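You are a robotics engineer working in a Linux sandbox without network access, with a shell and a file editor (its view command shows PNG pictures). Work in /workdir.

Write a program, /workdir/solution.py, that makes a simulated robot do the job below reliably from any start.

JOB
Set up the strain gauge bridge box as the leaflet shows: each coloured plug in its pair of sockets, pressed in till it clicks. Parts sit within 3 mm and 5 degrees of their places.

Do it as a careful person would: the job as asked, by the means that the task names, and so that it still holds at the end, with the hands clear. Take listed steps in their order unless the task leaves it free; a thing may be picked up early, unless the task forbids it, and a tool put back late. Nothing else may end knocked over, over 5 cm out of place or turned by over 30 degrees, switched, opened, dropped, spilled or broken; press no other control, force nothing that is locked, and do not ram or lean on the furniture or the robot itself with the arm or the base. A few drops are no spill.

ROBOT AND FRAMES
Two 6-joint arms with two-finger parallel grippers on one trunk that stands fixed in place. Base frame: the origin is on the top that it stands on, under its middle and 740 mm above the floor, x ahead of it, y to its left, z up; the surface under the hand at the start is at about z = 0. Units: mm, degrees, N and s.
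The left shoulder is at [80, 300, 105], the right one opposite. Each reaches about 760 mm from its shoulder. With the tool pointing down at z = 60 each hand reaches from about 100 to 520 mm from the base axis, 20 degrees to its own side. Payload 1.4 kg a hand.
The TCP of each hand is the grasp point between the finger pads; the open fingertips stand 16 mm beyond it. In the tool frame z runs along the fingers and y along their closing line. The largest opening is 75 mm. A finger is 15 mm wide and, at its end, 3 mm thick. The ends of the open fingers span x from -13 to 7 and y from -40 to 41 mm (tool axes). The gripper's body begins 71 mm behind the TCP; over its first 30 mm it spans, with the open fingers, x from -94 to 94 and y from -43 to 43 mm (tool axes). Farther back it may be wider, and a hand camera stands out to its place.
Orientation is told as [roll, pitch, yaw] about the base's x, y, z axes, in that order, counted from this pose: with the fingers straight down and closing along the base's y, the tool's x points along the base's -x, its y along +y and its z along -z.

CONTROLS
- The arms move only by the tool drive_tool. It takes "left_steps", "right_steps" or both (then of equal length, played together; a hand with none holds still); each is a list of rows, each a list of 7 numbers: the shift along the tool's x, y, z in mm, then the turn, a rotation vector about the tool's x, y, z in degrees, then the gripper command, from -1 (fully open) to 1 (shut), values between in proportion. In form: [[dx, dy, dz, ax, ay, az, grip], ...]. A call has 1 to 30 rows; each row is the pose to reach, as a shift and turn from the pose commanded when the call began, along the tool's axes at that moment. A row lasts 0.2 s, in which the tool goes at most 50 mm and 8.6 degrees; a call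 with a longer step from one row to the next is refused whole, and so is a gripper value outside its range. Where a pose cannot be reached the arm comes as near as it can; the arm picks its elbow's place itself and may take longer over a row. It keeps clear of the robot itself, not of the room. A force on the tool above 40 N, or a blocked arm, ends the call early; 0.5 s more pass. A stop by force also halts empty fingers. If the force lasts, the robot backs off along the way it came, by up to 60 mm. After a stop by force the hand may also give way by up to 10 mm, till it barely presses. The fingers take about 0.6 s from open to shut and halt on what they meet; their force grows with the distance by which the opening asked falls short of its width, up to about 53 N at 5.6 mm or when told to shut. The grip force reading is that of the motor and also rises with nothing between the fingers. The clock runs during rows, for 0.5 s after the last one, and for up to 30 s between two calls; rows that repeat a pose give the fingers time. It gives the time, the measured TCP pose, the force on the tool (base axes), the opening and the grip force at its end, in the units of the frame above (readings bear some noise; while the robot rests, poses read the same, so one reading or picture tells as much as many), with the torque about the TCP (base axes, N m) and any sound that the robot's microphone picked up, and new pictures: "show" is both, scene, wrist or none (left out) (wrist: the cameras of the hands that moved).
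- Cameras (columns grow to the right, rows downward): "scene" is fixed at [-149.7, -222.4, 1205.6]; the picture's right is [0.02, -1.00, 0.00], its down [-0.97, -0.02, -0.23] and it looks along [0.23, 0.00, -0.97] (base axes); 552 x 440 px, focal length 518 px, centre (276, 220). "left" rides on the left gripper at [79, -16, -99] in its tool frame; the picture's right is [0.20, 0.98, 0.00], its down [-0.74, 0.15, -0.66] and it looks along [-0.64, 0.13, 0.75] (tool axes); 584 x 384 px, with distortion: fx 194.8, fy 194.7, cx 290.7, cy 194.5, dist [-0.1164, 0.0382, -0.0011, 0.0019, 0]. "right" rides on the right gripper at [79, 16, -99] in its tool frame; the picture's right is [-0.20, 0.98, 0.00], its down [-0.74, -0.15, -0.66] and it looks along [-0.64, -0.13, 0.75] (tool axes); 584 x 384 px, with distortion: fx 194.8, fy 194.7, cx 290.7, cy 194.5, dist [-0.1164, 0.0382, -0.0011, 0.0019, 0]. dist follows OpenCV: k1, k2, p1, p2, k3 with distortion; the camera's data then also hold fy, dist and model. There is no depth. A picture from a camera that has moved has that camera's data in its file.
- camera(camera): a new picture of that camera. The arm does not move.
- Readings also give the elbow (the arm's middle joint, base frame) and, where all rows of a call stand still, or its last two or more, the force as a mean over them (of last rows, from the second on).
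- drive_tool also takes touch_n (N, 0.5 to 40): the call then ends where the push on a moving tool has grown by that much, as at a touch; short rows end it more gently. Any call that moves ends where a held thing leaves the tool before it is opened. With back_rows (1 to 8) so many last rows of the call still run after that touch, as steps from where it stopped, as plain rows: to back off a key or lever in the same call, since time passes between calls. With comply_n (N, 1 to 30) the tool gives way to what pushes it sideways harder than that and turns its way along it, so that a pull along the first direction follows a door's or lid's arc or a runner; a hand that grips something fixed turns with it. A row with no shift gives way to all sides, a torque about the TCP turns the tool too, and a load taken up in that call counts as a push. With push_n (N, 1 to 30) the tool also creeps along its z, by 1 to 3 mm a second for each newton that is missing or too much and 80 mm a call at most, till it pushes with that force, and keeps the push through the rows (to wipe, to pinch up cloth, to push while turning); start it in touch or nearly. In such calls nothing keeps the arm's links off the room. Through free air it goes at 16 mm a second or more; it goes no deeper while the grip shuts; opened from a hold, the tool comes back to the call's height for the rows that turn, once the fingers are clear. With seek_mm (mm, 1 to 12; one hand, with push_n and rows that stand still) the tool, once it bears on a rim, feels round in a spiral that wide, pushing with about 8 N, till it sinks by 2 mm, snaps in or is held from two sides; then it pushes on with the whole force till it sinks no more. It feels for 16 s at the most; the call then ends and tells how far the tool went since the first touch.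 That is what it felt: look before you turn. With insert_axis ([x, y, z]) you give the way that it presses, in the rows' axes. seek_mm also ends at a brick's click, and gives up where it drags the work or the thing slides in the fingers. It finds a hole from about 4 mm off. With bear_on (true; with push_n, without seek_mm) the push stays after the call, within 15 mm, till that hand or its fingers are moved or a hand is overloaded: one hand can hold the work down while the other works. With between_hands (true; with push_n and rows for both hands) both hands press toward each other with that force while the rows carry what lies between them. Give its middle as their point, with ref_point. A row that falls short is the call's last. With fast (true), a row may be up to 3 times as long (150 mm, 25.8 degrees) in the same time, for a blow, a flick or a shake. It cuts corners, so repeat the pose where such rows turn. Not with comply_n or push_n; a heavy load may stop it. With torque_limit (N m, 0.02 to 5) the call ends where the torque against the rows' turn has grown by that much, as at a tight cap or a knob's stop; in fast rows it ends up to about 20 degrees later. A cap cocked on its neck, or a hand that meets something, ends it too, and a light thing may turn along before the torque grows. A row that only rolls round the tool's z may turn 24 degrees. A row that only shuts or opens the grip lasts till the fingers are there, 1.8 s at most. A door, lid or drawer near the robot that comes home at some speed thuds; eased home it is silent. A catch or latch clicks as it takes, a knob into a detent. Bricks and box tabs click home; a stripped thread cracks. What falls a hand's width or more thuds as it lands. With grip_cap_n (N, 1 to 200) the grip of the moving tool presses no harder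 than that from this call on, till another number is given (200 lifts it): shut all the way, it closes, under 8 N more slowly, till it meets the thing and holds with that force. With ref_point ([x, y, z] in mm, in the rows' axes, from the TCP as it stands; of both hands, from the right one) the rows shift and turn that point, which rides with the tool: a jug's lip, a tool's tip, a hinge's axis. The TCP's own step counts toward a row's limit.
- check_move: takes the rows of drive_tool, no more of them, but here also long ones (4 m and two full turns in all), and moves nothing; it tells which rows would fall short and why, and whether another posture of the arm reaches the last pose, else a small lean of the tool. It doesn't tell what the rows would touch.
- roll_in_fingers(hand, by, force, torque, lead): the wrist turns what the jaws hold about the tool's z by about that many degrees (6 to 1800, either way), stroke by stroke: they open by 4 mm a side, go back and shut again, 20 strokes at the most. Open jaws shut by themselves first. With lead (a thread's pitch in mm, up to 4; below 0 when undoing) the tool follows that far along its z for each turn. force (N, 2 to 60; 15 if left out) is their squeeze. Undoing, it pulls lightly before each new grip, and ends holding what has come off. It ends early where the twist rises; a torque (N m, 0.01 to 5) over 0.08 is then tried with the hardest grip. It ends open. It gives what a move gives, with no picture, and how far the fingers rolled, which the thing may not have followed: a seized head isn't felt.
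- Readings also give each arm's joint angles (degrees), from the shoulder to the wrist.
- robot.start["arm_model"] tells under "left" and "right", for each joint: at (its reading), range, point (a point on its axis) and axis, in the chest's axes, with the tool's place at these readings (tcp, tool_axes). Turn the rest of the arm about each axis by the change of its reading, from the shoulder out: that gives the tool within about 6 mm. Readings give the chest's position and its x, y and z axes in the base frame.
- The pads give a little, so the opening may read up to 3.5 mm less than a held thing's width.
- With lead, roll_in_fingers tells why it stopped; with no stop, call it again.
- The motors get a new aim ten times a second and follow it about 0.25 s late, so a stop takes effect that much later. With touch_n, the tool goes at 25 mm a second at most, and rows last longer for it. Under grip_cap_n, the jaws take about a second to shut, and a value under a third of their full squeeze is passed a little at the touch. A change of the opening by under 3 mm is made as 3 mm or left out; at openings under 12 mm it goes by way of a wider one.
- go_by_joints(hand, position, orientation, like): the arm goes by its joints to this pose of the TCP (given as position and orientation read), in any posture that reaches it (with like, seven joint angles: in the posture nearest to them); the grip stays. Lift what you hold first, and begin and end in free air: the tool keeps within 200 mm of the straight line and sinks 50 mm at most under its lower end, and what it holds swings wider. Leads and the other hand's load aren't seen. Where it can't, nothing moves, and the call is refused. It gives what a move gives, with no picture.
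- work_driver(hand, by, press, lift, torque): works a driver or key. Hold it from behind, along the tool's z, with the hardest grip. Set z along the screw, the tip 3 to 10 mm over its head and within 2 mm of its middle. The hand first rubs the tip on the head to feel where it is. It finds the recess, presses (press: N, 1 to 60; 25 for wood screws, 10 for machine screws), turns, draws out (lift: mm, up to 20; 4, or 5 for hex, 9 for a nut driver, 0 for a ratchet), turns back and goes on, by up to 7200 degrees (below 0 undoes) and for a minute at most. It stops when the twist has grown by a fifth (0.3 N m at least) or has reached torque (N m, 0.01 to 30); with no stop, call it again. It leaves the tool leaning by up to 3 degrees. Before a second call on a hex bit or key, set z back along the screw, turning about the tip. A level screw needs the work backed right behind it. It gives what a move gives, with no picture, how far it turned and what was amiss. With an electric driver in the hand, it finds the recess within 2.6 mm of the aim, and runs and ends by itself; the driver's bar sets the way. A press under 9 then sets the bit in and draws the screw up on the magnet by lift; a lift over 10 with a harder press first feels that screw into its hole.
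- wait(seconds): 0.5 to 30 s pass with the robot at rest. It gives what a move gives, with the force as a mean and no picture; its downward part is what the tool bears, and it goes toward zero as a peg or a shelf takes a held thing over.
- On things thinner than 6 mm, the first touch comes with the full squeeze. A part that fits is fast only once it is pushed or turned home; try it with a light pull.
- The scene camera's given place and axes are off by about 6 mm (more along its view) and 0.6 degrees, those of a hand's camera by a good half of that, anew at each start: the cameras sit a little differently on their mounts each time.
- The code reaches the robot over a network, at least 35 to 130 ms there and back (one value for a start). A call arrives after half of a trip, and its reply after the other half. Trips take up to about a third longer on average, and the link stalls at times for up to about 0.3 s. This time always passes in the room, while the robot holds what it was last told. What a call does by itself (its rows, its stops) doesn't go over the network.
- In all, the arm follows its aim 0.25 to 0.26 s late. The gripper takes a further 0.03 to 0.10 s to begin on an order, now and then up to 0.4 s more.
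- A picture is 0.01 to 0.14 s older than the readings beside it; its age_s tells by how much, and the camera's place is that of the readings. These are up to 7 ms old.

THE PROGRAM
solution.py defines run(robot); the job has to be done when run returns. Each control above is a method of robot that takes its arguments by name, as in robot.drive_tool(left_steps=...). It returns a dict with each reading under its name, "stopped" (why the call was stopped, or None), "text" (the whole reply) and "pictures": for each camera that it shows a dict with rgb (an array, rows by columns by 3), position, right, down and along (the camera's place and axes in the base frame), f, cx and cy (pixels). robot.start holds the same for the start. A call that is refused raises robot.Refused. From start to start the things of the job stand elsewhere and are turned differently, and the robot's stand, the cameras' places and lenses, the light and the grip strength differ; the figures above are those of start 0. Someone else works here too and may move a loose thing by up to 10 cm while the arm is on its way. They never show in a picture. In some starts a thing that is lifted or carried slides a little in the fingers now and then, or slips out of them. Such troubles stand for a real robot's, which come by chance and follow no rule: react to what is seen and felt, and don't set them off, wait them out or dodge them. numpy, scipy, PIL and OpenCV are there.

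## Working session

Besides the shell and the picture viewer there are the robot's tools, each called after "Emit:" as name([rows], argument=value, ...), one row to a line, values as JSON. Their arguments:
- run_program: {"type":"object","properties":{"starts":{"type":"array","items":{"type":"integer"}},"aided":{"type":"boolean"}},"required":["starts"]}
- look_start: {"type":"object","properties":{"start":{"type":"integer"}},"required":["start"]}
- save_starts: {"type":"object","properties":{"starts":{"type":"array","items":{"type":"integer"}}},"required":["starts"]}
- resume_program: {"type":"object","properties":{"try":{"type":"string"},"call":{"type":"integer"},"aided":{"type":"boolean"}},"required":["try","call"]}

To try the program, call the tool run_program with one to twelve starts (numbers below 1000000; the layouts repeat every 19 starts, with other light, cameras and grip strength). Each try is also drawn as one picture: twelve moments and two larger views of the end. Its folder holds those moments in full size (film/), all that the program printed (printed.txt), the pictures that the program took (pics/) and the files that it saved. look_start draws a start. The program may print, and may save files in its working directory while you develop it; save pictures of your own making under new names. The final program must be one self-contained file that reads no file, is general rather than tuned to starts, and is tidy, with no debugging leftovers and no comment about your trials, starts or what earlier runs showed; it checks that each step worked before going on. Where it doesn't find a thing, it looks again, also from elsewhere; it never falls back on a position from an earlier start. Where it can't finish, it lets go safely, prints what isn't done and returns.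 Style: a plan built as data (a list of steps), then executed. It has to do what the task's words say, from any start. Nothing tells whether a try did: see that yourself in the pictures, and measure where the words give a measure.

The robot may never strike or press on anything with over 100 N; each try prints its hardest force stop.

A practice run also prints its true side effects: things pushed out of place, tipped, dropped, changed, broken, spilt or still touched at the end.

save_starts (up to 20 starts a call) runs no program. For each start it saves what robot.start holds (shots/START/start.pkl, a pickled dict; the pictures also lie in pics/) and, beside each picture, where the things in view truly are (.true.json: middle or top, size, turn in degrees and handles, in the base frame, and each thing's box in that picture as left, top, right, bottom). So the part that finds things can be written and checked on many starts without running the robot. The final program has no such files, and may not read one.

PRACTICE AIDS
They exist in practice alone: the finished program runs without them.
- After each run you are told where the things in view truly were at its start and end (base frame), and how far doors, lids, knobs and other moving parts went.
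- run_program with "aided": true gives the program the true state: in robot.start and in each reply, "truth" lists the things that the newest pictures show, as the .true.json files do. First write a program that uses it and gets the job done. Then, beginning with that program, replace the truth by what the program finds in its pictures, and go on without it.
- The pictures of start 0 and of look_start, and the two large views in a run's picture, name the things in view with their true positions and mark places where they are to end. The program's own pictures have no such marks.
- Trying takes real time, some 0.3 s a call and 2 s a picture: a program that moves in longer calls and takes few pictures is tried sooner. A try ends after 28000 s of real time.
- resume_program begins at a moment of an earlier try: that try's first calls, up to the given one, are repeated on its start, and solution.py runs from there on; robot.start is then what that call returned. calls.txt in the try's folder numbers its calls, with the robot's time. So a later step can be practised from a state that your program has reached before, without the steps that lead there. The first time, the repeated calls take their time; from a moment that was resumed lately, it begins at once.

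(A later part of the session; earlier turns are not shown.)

View /workdir/runs/002_start1/pics/000_scene.png

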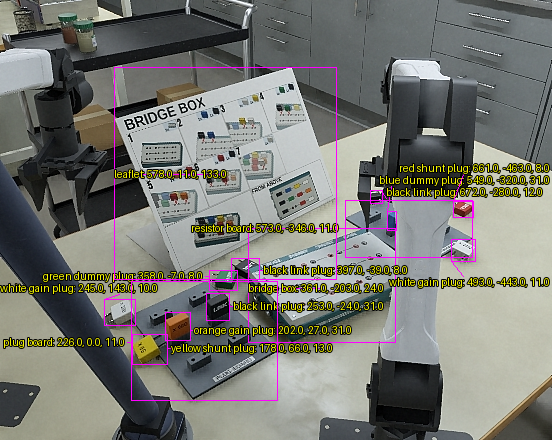

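```bash
cd /workdir; mkdir -p v; cat > mont.py <<'E'
import pickle,numpy as np,cv2,json
S=[pickle.load(open(f'shots/{i}/start.pkl','rb')) for i in range(20)]
for k in range(5):
    ims=[]
    for i in range(4*k,4*k+4):
        im=cv2.resize(S[i]['pictures']['scene']['rgb'][:,:,::-1],None,fx=1.7,fy=1.7,interpolation=cv2.INTER_CUBIC)
        cv2.putText(im,str(i),(10,30),0,1,(0,255,255),2); ims.append(im)
    cv2.imwrite(f'v/sc{k}.png',np.vstack([np.hstack(ims[:2]),np.hstack(ims[2:])]))
for i in range(20):
    p=S[i]['pictures']['scene']
    print(i,p['position'],p['along'],p['f'],p['rgb'].shape, p.get('dist'), S[i]['pictures']['right']['f'],S[i]['pictures']['right']['dist'],S[i]['right_position'],S[i]['left_position'])
    T=json.load(open(f'shots/{i}/pics/000_scene.true.json'))['things']
    for t in T: print('   ',t['name'],t['centre'],t['yaw'],t['tilt'],t['size'] if 'plug' not in t['name'] or 'board' in t['name'] else '', 'box' in t, {k:v for k,v in t.items() if k not in('name','centre','size','yaw','tilt','foot_top_z','box')} or '')
E
python3 mont.py; python3 -c "import cv2,scipy,numpy;print(cv2.__version__,scipy.__version__,numpy.__version__)"
```

```text
0 [-149.7 -222.4 1205.6] [ 0.2342  0.0046 -0.9722] 518.5 (440, 552, 3) None 194.8 [-0.1164  0.0382 -0.0011  0.0019  0.    ] [396.2, -296.4, 121.6] [395.0, 296.4, 116.8]
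    bridge box [228.0, -300.0, 24.0] -80.0 0 [256.0, 150.0, 48.0] True 
    black link plug [262.0, -96.0, 31.0] -90.0 0  True 
    blue dummy plug [262.0, -514.0, 31.0] -90.0 0  True 
    yellow shunt plug [13.0, -110.0, 8.0] 33.0 90  True 
    white gain plug [369.0, -193.0, 8.0] -2.0 90  True 
    black link plug [52.0, -476.0, 8.0] -5.0 90  True 
    green dummy plug [404.0, 32.0, 8.0] 96.0 90  True 
    red shunt plug [255.0, -684.0, 8.0] -119.0 90  True 
    orange gain plug [262.0, -24.0, 31.0] -90.0 0  True 
    black link plug [331.0, 97.0, 8.0] 32.0 90  True 
    red shunt plug [262.0, -586.0, 31.0] -90.0 0  True 
    white gain plug [82.0, -704.0, 8.0] 144.0 90  True 
    leaflet [508.0, -290.0, 133.0] -89.0 0 [420.0, 193.0, 265.0] True 
    plug board [260.0, -60.0, 11.0] -90.0 0 [150.0, 210.0, 22.0] True 
    resistor board [260.0, -550.0, 11.0] -90.0 0 [150.0, 210.0, 22.0] True 
1 [-388.3 -208.6  627.7] [ 0.8338  0.1078 -0.5414] 544.7 (440, 552, 3) None 194.8 [-0.1164  0.0382 -0.0011  0.0019  0.    ] [396.1, -296.4, 121.6] [396.8, 296.7, 116.8]
    bridge box [361.0, -203.0, 24.0] -53.0 0 [256.0, 150.0, 48.0] True 
    black link plug [253.0, -24.0, 31.0] -45.0 0  True 
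    blue dummy plug [549.0, -320.0, 31.0] -45.0 0  True 
    yellow shunt plug [178.0, 66.0, 13.0] -140.0 102  True 
    white gain plug [245.0, 143.0, 10.0] 30.0 74  True 
    black link plug [672.0, -280.0, 12.0] 105.0 98  True 
    green dummy plug [358.0, -7.0, 8.0] -5.0 90  True 
    red shunt plug [661.0, -463.0, 8.0] -39.0 90  True 
    orange gain plug [202.0, 27.0, 31.0] -45.0 0  True 
    black link plug [397.0, -39.0, 8.0] -33.0 90  True 
    red shunt plug [600.0, -371.0, 31.0] -45.0 0  False 
    white gain plug [493.0, -443.0, 11.0] 61.0 88  True 
    resistor board [573.0, -346.0, 11.0] -45.0 0 [150.0, 210.0, 22.0] True 
    leaflet [578.0, 11.0, 133.0] -40.0 0 [420.0, 193.0, 265.0] True 
    plug board [226.0, 0.0, 11.0] -45.0 0 [150.0, 210.0, 22.0] True 
2 [  14.   -66.9 1074.9] [ 0.2233 -0.03   -0.9743] 522.5 (440, 552, 3) None 194.8 [-0.1164  0.0382 -0.0011  0.0019  0.    ] [396.5, -296.6, 121.4] [393.1, 296.6, 117.1]
    bridge box [313.0, -156.0, 24.0] -83.0 0 [256.0, 150.0, 48.0] True 
    black link plug [313.0, 54.0, 31.0] -90.0 0  True 
    blue dummy plug [312.0, -364.0, 31.0] -90.0 0  False 
    yellow shunt plug [281.0, 57.0, 17.0] -90.0 69  True 
    white gain plug [148.0, 11.0, 8.0] 129.0 90  True 
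    black link plug [348.0, -454.0, 14.0] 156.0 90  False 
    green dummy plug [470.0, 92.0, 8.0] -34.0 90  True 
    red shunt plug [326.0, -554.0, 8.0] 121.0 90  True 
    orange gain plug [312.0, 126.0, 31.0] -90.0 0  True 
    black link plug [411.0, 175.0, 12.0] -99.0 92  True 
    red shunt plug [312.0, -436.0, 31.0] -90.0 0  False 
    white gain plug [179.0, -282.0, 8.0] 91.0 90  True 
    resistor board [310.0, -400.0, 11.0] -90.0 0 [150.0, 210.0, 22.0] True 
    leaflet [543.0, -182.0, 133.0] -89.0 0 [420.0, 193.0, 265.0] True 
    plug board [310.0, 90.0, 11.0] -90.0 0 [150.0, 210.0, 22.0] True 
3 [  10.2 -289.9 1091.4] [ 0.2242  0.1665 -0.9602] 547.1 (440, 552, 3) None 194.8 [-0.1164  0.0382 -0.0011  0.0019  0.    ] [396.6, -296.7, 121.3] [398.3, 296.7, 115.7]
    bridge box [285.0, -255.0, 24.0] -90.0 0 [256.0, 150.0, 48.0] True 
    black link plug [317.0, -45.0, 31.0] -89.0 0  True 
    blue dummy plug [312.0, -464.0, 31.0] -90.0 0  True 
    yellow shunt plug [149.0, -109.0, 8.0] -16.0 90  True 
    white gain plug [86.0, -140.0, 8.0] -93.0 90  True 
    black link plug [158.0, -486.0, 8.0] -165.0 90  True 
    green dummy plug [124.0, -3.0, 8.0] 88.0 90  True 
    red shunt plug [172.0, -321.0, 8.0] 6.0 90  True 
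    orange gain plug [315.0, 27.0, 31.0] -89.0 0  True 
    black link plug [409.0, -164.0, 8.0] 122.0 90  True 
    red shunt plug [312.0, -536.0, 31.0] -90.0 0  True 
    white gain plug [341.0, -455.0, 14.0] -4.0 90  True 
    leaflet [570.0, -229.0, 133.0] -91.0 0 [420.0, 193.0, 265.0] True 
    resistor board [310.0, -500.0, 11.0] -90.0 0 [150.0, 210.0, 22.0] True 
    plug board [314.0, -9.0, 11.0] -89.0 0 [150.0, 210.0, 22.0] True 
4 [-170.   493.3  666. ] [ 0.5395 -0.6146 -0.5755] 556.7 (440, 552, 3) None 194.8 [-0.1164  0.0382 -0.0011  0.0019  0.    ] [398.0, -296.4, 121.5] [396.0, 296.9, 117.1]
    bridge box [285.0, -155.0, 24.0] -90.0 0 [256.0, 150.0, 48.0] True 
    black link plug [310.0, 52.0, 31.0] -95.0 0  True 
    blue dummy plug [312.0, -364.0, 31.0] -90.0 0  True 
    yellow shunt plug [395.0, -38.0, 8.0] 104.0 90  True 
    white gain plug [407.0, -110.0, 8.0] 120.0 90  True 
    black link plug [428.0, -410.0, 8.0] 97.0 90  True 
    green dummy plug [351.0, 225.0, 8.0] -108.0 90  True 
    red shunt plug [184.0, -351.0, 10.0] 77.0 80  True 
    orange gain plug [315.0, 124.0, 31.0] -95.0 0  True 
    black link plug [437.0, 97.0, 11.0] -21.0 88  False 
    red shunt plug [312.0, -436.0, 31.0] -90.0 0  True 
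    white gain plug [157.0, -115.0, 8.0] -147.0 90  True 
    resistor board [310.0, -400.0, 11.0] -90.0 0 [150.0, 210.0, 22.0] True 
    leaflet [583.0, -194.0, 133.0] -85.0 0 [420.0, 193.0, 265.0] True 
    plug board [310.0, 88.0, 11.0] -95.0 0 [150.0, 210.0, 22.0] True 
5 [ -33.2 -351.2 1085.1] [ 0.3012  0.1535 -0.9411] 482.5 (440, 552, 3) None 194.8 [-0.1164  0.0382 -0.0011  0.0019  0.    ] [397.8, -296.6, 121.2] [397.2, 296.6, 116.8]
    bridge box [299.0, -240.0, 24.0] -86.0 0 [256.0, 150.0, 48.0] True 
    black link plug [312.0, -46.0, 31.0] -90.0 0  True 
    blue dummy plug [286.0, -463.0, 31.0] -99.0 0  True 
    yellow shunt plug [121.0, -143.0, 8.0] 15.0 90  True 
    white gain plug [253.0, 85.0, 11.0] 50.0 84  True 
    black link plug [379.0, -456.0, 14.0] 130.0 90  True 
    green dummy plug [506.0, 27.0, 8.0] -87.0 90  True 
    red shunt plug [185.0, -176.0, 8.0] -26.0 90  True 
    orange gain plug [312.0, 26.0, 31.0] -90.0 0  True 
    black link plug [427.0, 3.0, 12.0] 128.0 97  True 
    red shunt plug [275.0, -534.0, 31.0] -99.0 0  True 
    white gain plug [231.0, -584.0, 11.0] 124.0 83  True 
    leaflet [558.0, -283.0, 133.0] -82.0 0 [420.0, 193.0, 265.0] True 
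    resistor board [278.0, -498.0, 11.0] -99.0 0 [150.0, 210.0, 22.0] True 
    plug board [310.0, -10.0, 11.0] -90.0 0 [150.0, 210.0, 22.0] True 
6 [  22.6  207.1 1000.5] [ 0.2032 -0.2901 -0.9352] 604.4 (440, 552, 3) None 194.8 [-0.1164  0.0382 -0.0011  0.0019  0.    ] [396.5, -296.4, 121.5] [396.1, 296.4, 116.6]
    bridge box [248.0, -145.0, 24.0] -88.0 0 [256.0, 150.0, 48.0] True 
    black link plug [288.0, 50.0, 31.0] -94.0 0  True 
    blue dummy plug [293.0, -363.0, 31.0] -92.0 0  True 
    yellow shunt plug [229.0, 80.0, 14.0] 177.0 90  True 
    white gain plug [381.0, -79.0, 8.0] -143.0 90  True 
    black link plug [399.0, -320.0, 13.0] 124.0 103  True 
    green dummy plug [190.0, 33.0, 14.0] -136.0 90  True 
    red shunt plug [380.0, -429.0, 14.0] -69.0 90  True 
    orange gain plug [292.0, 122.0, 31.0] -94.0 0  True 
    black link plug [373.0, 27.0, 14.0] -2.0 90  True 
    red shunt plug [291.0, -435.0, 31.0] -92.0 0  True 
    white gain plug [200.0, -315.0, 13.0] -77.0 86  True 
    resistor board [290.0, -399.0, 11.0] -92.0 0 [150.0, 210.0, 22.0] True 
    leaflet [582.0, -154.0, 133.0] -92.0 0 [420.0, 193.0, 265.0] True 
    plug board [288.0, 86.0, 11.0] -94.0 0 [150.0, 210.0, 22.0] True 
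7 [ -25.9  104.1 1081.8] [ 0.267  -0.1357 -0.9541] 454.6 (440, 552, 3) None 194.8 [-0.1164  0.0382 -0.0011  0.0019  0.    ] [214.9, -514.5, 121.4] [396.5, 297.0, 116.2]
    bridge box [297.0, -241.0, 24.0] -87.0 0 [256.0, 150.0, 48.0] True 
    black link plug [312.0, -46.0, 31.0] -90.0 0  True 
    blue dummy plug [328.0, -461.0, 31.0] -99.0 0  True 
    yellow shunt plug [168.0, 115.0, 8.0] -45.0 90  True 
    white gain plug [245.0, -11.0, 14.0] -81.0 90  True 
    black link plug [341.0, -401.0, 10.0] 15.0 81  True 
    green dummy plug [472.0, 3.0, 8.0] -151.0 90  True 
    red shunt plug [157.0, -376.0, 8.0] -167.0 90  True 
    orange gain plug [312.0, 26.0, 31.0] -90.0 0  True 
    black link plug [420.0, -69.0, 13.0] 92.0 103  True 
    red shunt plug [317.0, -532.0, 31.0] -99.0 0  True 
    white gain plug [412.0, -567.0, 14.0] -147.0 90  True 
    resistor board [321.0, -496.0, 11.0] -99.0 0 [150.0, 210.0, 22.0] True 
    plug board [310.0, -10.0, 11.0] -90.0 0 [150.0, 210.0, 22.0] True 
    leaflet [574.0, -272.0, 133.0] -90.0 0 [420.0, 193.0, 265.0] True 
8 [ -93.4  -99.6 1034.5] [ 0.284   0.0714 -0.9562] 564.2 (440, 552, 3) None 194.8 [-0.1164  0.0382 -0.0011  0.0019  0.    ] [395.6, -296.4, 122.0] [396.7, 296.7, 116.6]
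    bridge box [285.0, -155.0, 24.0] -90.0 0 [256.0, 150.0, 48.0] True 
    black link plug [306.0, 57.0, 31.0] -94.0 0  True 
    blue dummy plug [312.0, -364.0, 31.0] -90.0 0  False 
    yellow shunt plug [147.0, -85.0, 8.0] -168.0 90  True 
    white gain plug [380.0, -2.0, 12.0] -147.0 97  True 
    black link plug [413.0, -224.0, 8.0] -88.0 90  True 
    green dummy plug [186.0, 107.0, 11.0] 70.0 79  True 
    red shunt plug [155.0, -290.0, 8.0] -130.0 90  True 
    orange gain plug [311.0, 129.0, 31.0] -94.0 0  True 
    black link plug [408.0, -100.0, 8.0] 102.0 90  True 
    red shunt plug [312.0, -436.0, 31.0] -90.0 0  False 
    white gain plug [217.0, -307.0, 10.0] 10.0 78  True 
    resistor board [310.0, -400.0, 11.0] -90.0 0 [150.0, 210.0, 22.0] True 
    leaflet [556.0, -158.0, 133.0] -89.0 0 [420.0, 193.0, 265.0] True 
    plug board [307.0, 93.0, 11.0] -94.0 0 [150.0, 210.0, 22.0] True 
9 [  33.8 -133.9 1092.2] [ 0.172   0.0147 -0.985 ] 570.4 (440, 552, 3) None 194.8 [-0.1164  0.0382 -0.0011  0.0019  0.    ] [396.2, -296.2, 121.2] [396.8, 296.5, 116.2]
    bridge box [285.0, -155.0, 24.0] -90.0 0 [256.0, 150.0, 48.0] True 
    black link plug [312.0, 54.0, 31.0] -90.0 0  True 
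    blue dummy plug [312.0, -364.0, 31.0] -90.0 0  True 
    yellow shunt plug [203.0, 90.0, 14.0] 126.0 90  True 
    white gain plug [417.0, -99.0, 8.0] 115.0 90  True 
    black link plug [409.0, -260.0, 8.0] 127.0 90  True 
    green dummy plug [180.0, -210.0, 8.0] 176.0 90  True 
    red shunt plug [301.0, -495.0, 11.0] 158.0 81  True 
    orange gain plug [312.0, 126.0, 31.0] -90.0 0  True 
    black link plug [152.0, -12.0, 8.0] -141.0 90  True 
    red shunt plug [312.0, -436.0, 31.0] -90.0 0  False 
    white gain plug [165.0, -303.0, 8.0] 4.0 90  True 
    resistor board [310.0, -400.0, 11.0] -90.0 0 [150.0, 210.0, 22.0] True 
    leaflet [563.0, -146.0, 133.0] -92.0 0 [420.0, 193.0, 265.0] True 
    plug board [310.0, 90.0, 11.0] -90.0 0 [150.0, 210.0, 22.0] True 
10 [-124.1  416.9  899.5] [ 0.2915 -0.5477 -0.7842] 603.0 (440, 552, 3) None 194.8 [-0.1164  0.0382 -0.0011  0.0019  0.    ] [396.2, -296.4, 121.8] [397.1, 296.5, 108.6]
    bridge box [246.0, -136.0, 24.0] -90.0 0 [256.0, 150.0, 48.0] True 
    black link plug [313.0, 54.0, 31.0] -91.0 0  True 
    blue dummy plug [294.0, -361.0, 31.0] -71.0 0  True 
    yellow shunt plug [277.0, 73.0, 17.0] -75.0 66  True 
    white gain plug [311.0, 175.0, 12.0] 161.0 99  True 
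    black link plug [265.0, -406.0, 14.0] -25.0 90  True 
    green dummy plug [456.0, -197.0, 8.0] 116.0 90  True 
    red shunt plug [391.0, -93.0, 8.0] 82.0 90  True 
    orange gain plug [312.0, 126.0, 31.0] -90.0 0  True 
    black link plug [47.0, 87.0, 8.0] -88.0 90  True 
    red shunt plug [317.0, -429.0, 31.0] -71.0 0  True 
    white gain plug [213.0, -330.0, 10.0] 26.0 77  True 
    resistor board [303.0, -396.0, 11.0] -71.0 0 [150.0, 210.0, 22.0] True 
    leaflet [578.0, -125.0, 133.0] -84.0 0 [420.0, 193.0, 265.0] True 
    plug board [310.0, 90.0, 11.0] -90.0 0 [150.0, 210.0, 22.0] True 
11 [ -49.5 -183.3 1105. ] [ 0.2997  0.0083 -0.954 ] 509.7 (440, 552, 3) None 194.8 [-0.1164  0.0382 -0.0011  0.0019  0.    ] [395.4, -296.5, 127.1] [396.3, 296.6, 122.3]
    bridge box [270.0, -248.0, 24.0] -100.0 0 [256.0, 150.0, 48.0] True 
    black link plug [312.0, -46.0, 31.0] -90.0 0  True 
    blue dummy plug [312.0, -464.0, 31.0] -90.0 0  True 
    yellow shunt plug [343.0, 36.0, 17.0] 90.0 68  True 
    white gain plug [435.0, 24.0, 11.0] -147.0 85  True 
    black link plug [128.0, -515.0, 8.0] -93.0 90  True 
    green dummy plug [426.0, 114.0, 8.0] -30.0 90  True 
    red shunt plug [429.0, -493.0, 12.0] 21.0 93  True 
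    orange gain plug [312.0, 26.0, 31.0] -89.0 0  True 
    black link plug [234.0, 135.0, 8.0] 20.0 90  True 
    red shunt plug [312.0, -536.0, 31.0] -90.0 0  True 
    white gain plug [306.0, -644.0, 8.0] -69.0 90  True 
    leaflet [586.0, -286.0, 133.0] -94.0 0 [420.0, 193.0, 265.0] True 
    resistor board [310.0, -500.0, 11.0] -90.0 0 [150.0, 210.0, 22.0] True 
    plug board [310.0, -10.0, 11.0] -90.0 0 [150.0, 210.0, 22.0] True 
12 [  543.5 -1005.1   354.2] [-0.2219  0.9228 -0.3149] 604.4 (440, 552, 3) None 194.8 [-0.1164  0.0382 -0.0011  0.0019  0.    ] [396.8, -297.0, 121.2] [398.6, 296.5, 123.9]
    bridge box [382.0, -191.0, 24.0] -45.0 0 [256.0, 150.0, 48.0] True 
    black link plug [253.0, -24.0, 31.0] -45.0 0  True 
    blue dummy plug [549.0, -320.0, 31.0] -45.0 0  True 
    yellow shunt plug [124.0, 64.0, 8.0] 166.0 90  True 
    white gain plug [83.0, -125.0, 8.0] 105.0 90  True 
    black link plug [360.0, -370.0, 8.0] 156.0 90  True 
    green dummy plug [198.0, 157.0, 8.0] -73.0 90  True 
    red shunt plug [605.0, -453.0, 10.0] -151.0 81  True 
    orange gain plug [202.0, 27.0, 31.0] -45.0 0  True 
    black link plug [253.0, 101.0, 14.0] 92.0 90  True 
    red shunt plug [600.0, -371.0, 31.0] -45.0 0  True 
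    white gain plug [543.0, -161.0, 8.0] -51.0 90  True 
    resistor board [573.0, -346.0, 11.0] -45.0 0 [150.0, 210.0, 22.0] True 
    leaflet [588.0, 14.0, 133.0] -39.0 0 [420.0, 193.0, 265.0] True 
    plug board [226.0, 0.0, 11.0] -45.0 0 [150.0, 210.0, 22.0] True 
13 [  75.2  189.  1046. ] [ 0.1978 -0.1978 -0.9601] 516.7 (440, 552, 3) None 194.8 [-0.1164  0.0382 -0.0011  0.0019  0.    ] [396.4, -296.7, 121.4] [397.0, 296.5, 122.2]
    bridge box [276.0, -71.0, 24.0] -90.0 0 [256.0, 150.0, 48.0] True 
    black link plug [312.0, 154.0, 31.0] -90.0 0  True 
    blue dummy plug [312.0, -264.0, 31.0] -90.0 0  True 
    yellow shunt plug [194.0, 121.0, 12.0] 13.0 90  True 
    white gain plug [247.0, 359.0, 8.0] 86.0 90  True 
    black link plug [163.0, -239.0, 8.0] 75.0 90  True 
    green dummy plug [408.0, 182.0, 14.0] 67.0 90  True 
    red shunt plug [368.0, -390.0, 11.0] -109.0 87  True 
    orange gain plug [312.0, 226.0, 31.0] -90.0 0  True 
    black link plug [420.0, 24.0, 8.0] 72.0 90  True 
    red shunt plug [312.0, -336.0, 31.0] -90.0 0  True 
    white gain plug [367.0, -304.0, 14.0] -6.0 90  True 
    resistor board [310.0, -300.0, 11.0] -90.0 0 [150.0, 210.0, 22.0] True 
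    plug board [310.0, 190.0, 11.0] -90.0 0 [150.0, 210.0, 22.0] True 
    leaflet [589.0, -69.0, 133.0] -90.0 0 [420.0, 193.0, 265.0] True 
14 [  10.9 -321.3 1126.8] [ 0.2184  0.2022 -0.9547] 534.2 (440, 552, 3) None 194.8 [-0.1164  0.0382 -0.0011  0.0019  0.    ] [396.5, -296.5, 121.4] [396.4, 296.8, 106.4]
    bridge box [294.0, -208.0, 24.0] -94.0 0 [256.0, 150.0, 48.0] True 
    black link plug [326.0, 8.0, 31.0] -90.0 0  True 
    blue dummy plug [299.0, -411.0, 31.0] -92.0 0  True 
    yellow shunt plug [145.0, -169.0, 8.0] -41.0 90  True 
    white gain plug [424.0, -52.0, 8.0] 70.0 90  True 
    black link plug [384.0, -388.0, 14.0] 68.0 90  True 
    green dummy plug [144.0, -19.0, 8.0] 44.0 90  True 
    red shunt plug [409.0, -479.0, 13.0] 121.0 98  True 
    orange gain plug [326.0, 80.0, 31.0] -90.0 0  True 
    black link plug [258.0, 196.0, 8.0] 45.0 90  True 
    red shunt plug [296.0, -483.0, 31.0] -92.0 0  True 
    white gain plug [338.0, -619.0, 8.0] -121.0 90  True 
    leaflet [578.0, -231.0, 133.0] -96.0 0 [420.0, 193.0, 265.0] True 
    resistor board [295.0, -447.0, 11.0] -92.0 0 [150.0, 210.0, 22.0] True 
    plug board [324.0, 44.0, 11.0] -90.0 0 [150.0, 210.0, 22.0] True 
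15 [-163.5  503.3  771.9] [ 0.4632 -0.5829 -0.6676] 584.8 (440, 552, 3) None 194.8 [-0.1164  0.0382 -0.0011  0.0019  0.    ] [395.4, -295.9, 121.8] [395.8, 297.0, 117.2]
    bridge box [258.0, -176.0, 24.0] -88.0 0 [256.0, 150.0, 48.0] True 
    black link plug [312.0, 54.0, 31.0] -90.0 0  True 
    blue dummy plug [303.0, -363.0, 31.0] -90.0 0  True 
    yellow shunt plug [450.0, 190.0, 8.0] -149.0 90  False 
    white gain plug [401.0, 33.0, 14.0] -9.0 90  True 
    black link plug [407.0, -414.0, 14.0] 131.0 99  True 
    green dummy plug [150.0, 54.0, 8.0] -17.0 90  True 
    red shunt plug [403.0, -298.0, 10.0] 22.0 78  True 
    orange gain plug [312.0, 126.0, 31.0] -90.0 0  True 
    black link plug [292.0, 237.0, 8.0] 132.0 90  True 
    red shunt plug [303.0, -435.0, 31.0] -90.0 0  True 
    white gain plug [222.0, -534.0, 8.0] -146.0 90  False 
    resistor board [301.0, -399.0, 11.0] -90.0 0 [150.0, 210.0, 22.0] True 
    leaflet [571.0, -166.0, 133.0] -86.0 0 [420.0, 193.0, 265.0] True 
    plug board [310.0, 90.0, 11.0] -90.0 0 [150.0, 210.0, 22.0] True 
16 [-457.2 1040.9  522.4] [ 0.5265 -0.8009 -0.2853] 604.4 (440, 552, 3) None 194.8 [-0.1164  0.0382 -0.0011  0.0019  0.    ] [397.8, -296.5, 121.2] [397.2, 296.5, 124.3]
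    bridge box [258.0, -44.0, 24.0] -83.0 0 [256.0, 150.0, 48.0] True 
    black link plug [312.0, 154.0, 31.0] -90.0 0  True 
    blue dummy plug [312.0, -264.0, 31.0] -90.0 0  True 
    yellow shunt plug [570.0, 206.0, 8.0] -46.0 90  True 
    white gain plug [394.0, 41.0, 8.0] 133.0 90  True 
    black link plug [201.0, -375.0, 13.0] -154.0 95  True 
    green dummy plug [37.0, 121.0, 8.0] -62.0 90  True 
    red shunt plug [206.0, -234.0, 14.0] -4.0 90  True 
    orange gain plug [312.0, 226.0, 31.0] -90.0 0  True 
    black link plug [495.0, 214.0, 8.0] -2.0 90  True 
    red shunt plug [312.0, -336.0, 31.0] -90.0 0  True 
    white gain plug [313.0, -454.0, 8.0] -151.0 90  True 
    resistor board [310.0, -300.0, 11.0] -90.0 0 [150.0, 210.0, 22.0] True 
    plug board [310.0, 190.0, 11.0] -90.0 0 [150.0, 210.0, 22.0] True 
    leaflet [550.0, -55.0, 133.0] -90.0 0 [420.0, 193.0, 265.0] True 
17 [ -44.5  -40.2 1059.2] [ 0.2655 -0.0372 -0.9634] 567.2 (440, 552, 3) None 194.8 [-0.1164  0.0382 -0.0011  0.0019  0.    ] [396.9, -296.7, 121.7] [393.3, 296.4, 118.6]
    bridge box [206.0, -228.0, 24.0] -92.0 0 [256.0, 150.0, 48.0] True 
    black link plug [268.0, 7.0, 31.0] -81.0 0  True 
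    blue dummy plug [262.0, -414.0, 31.0] -90.0 0  False 
    yellow shunt plug [187.0, 33.0, 14.0] -97.0 90  True 
    white gain plug [179.0, 117.0, 12.0] -130.0 97  True 
    black link plug [352.0, -318.0, 8.0] 163.0 90  True 
    green dummy plug [374.0, 63.0, 12.0] 72.0 98  True 
    red shunt plug [333.0, -484.0, 14.0] 73.0 90  False 
    orange gain plug [256.0, 78.0, 31.0] -81.0 0  True 
    black link plug [345.0, -93.0, 8.0] 87.0 90  True 
    red shunt plug [262.0, -486.0, 31.0] -90.0 0  True 
    white gain plug [90.0, -448.0, 8.0] -5.0 90  True 
    leaflet [531.0, -174.0, 133.0] -84.0 0 [420.0, 193.0, 265.0] True 
    resistor board [260.0, -450.0, 11.0] -90.0 0 [150.0, 210.0, 22.0] True 
    plug board [260.0, 42.0, 11.0] -81.0 0 [150.0, 210.0, 22.0] True 
18 [ -32.5 -438.1 1088. ] [ 0.2737  0.2618 -0.9255] 541.5 (440, 552, 3) None 194.8 [-0.1164  0.0382 -0.0011  0.0019  0.    ] [396.4, -296.9, 121.2] [395.8, 296.6, 116.5]
    bridge box [292.0, -272.0, 24.0] -88.0 0 [256.0, 150.0, 48.0] True 
    black link plug [312.0, -46.0, 31.0] -90.0 0  True 
    blue dummy plug [311.0, -465.0, 31.0] -88.0 0  True 
    yellow shunt plug [267.0, -100.0, 10.0] 175.0 75  True 
    white gain plug [107.0, -128.0, 8.0] 71.0 90  True 
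    black link plug [346.0, -658.0, 8.0] -118.0 90  True 
    green dummy plug [274.0, 54.0, 14.0] -150.0 90  True 
    red shunt plug [158.0, -215.0, 8.0] 114.0 90  True 
    orange gain plug [312.0, 26.0, 31.0] -90.0 0  True 
    black link plug [286.0, 131.0, 8.0] -132.0 90  True 
    red shunt plug [313.0, -537.0, 31.0] -88.0 0  True 
    white gain plug [126.0, -401.0, 8.0] 51.0 90  True 
    leaflet [556.0, -243.0, 133.0] -96.0 0 [420.0, 193.0, 265.0] True 
    resistor board [310.0, -501.0, 11.0] -88.0 0 [150.0, 210.0, 22.0] True 
    plug board [310.0, -10.0, 11.0] -90.0 0 [150.0, 210.0, 22.0] True 
19 [-153.   -48.9 1190.6] [ 0.2616 -0.0931 -0.9607] 481.1 (440, 552, 3) None 194.8 [-0.1164  0.0382 -0.0011  0.0019  0.    ] [396.4, -296.6, 121.5] [395.2, 296.5, 116.6]
    bridge box [228.0, -300.0, 24.0] -80.0 0 [256.0, 150.0, 48.0] True 
    black link plug [262.0, -96.0, 31.0] -90.0 0  True 
    blue dummy plug [262.0, -514.0, 31.0] -90.0 0  True 
    yellow shunt plug [13.0, -110.0, 8.0] 33.0 90  True 
    white gain plug [369.0, -193.0, 8.0] -2.0 90  True 
    black link plug [52.0, -476.0, 8.0] -5.0 90  True 
    green dummy plug [404.0, 32.0, 8.0] 96.0 90  True 
    red shunt plug [255.0, -684.0, 8.0] -119.0 90  True 
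    orange gain plug [262.0, -24.0, 31.0] -90.0 0  True 
    black link plug [331.0, 97.0, 8.0] 32.0 90  True 
    red shunt plug [262.0, -586.0, 31.0] -90.0 0  True 
    white gain plug [82.0, -704.0, 8.0] 144.0 90  True 
    leaflet [508.0, -290.0, 133.0] -89.0 0 [420.0, 193.0, 265.0] True 
    plug board [260.0, -60.0, 11.0] -90.0 0 [150.0, 210.0, 22.0] True 
    resistor board [260.0, -550.0, 11.0] -90.0 0 [150.0, 210.0, 22.0] True 
4.12.0 1.16.1 2.3.5
```

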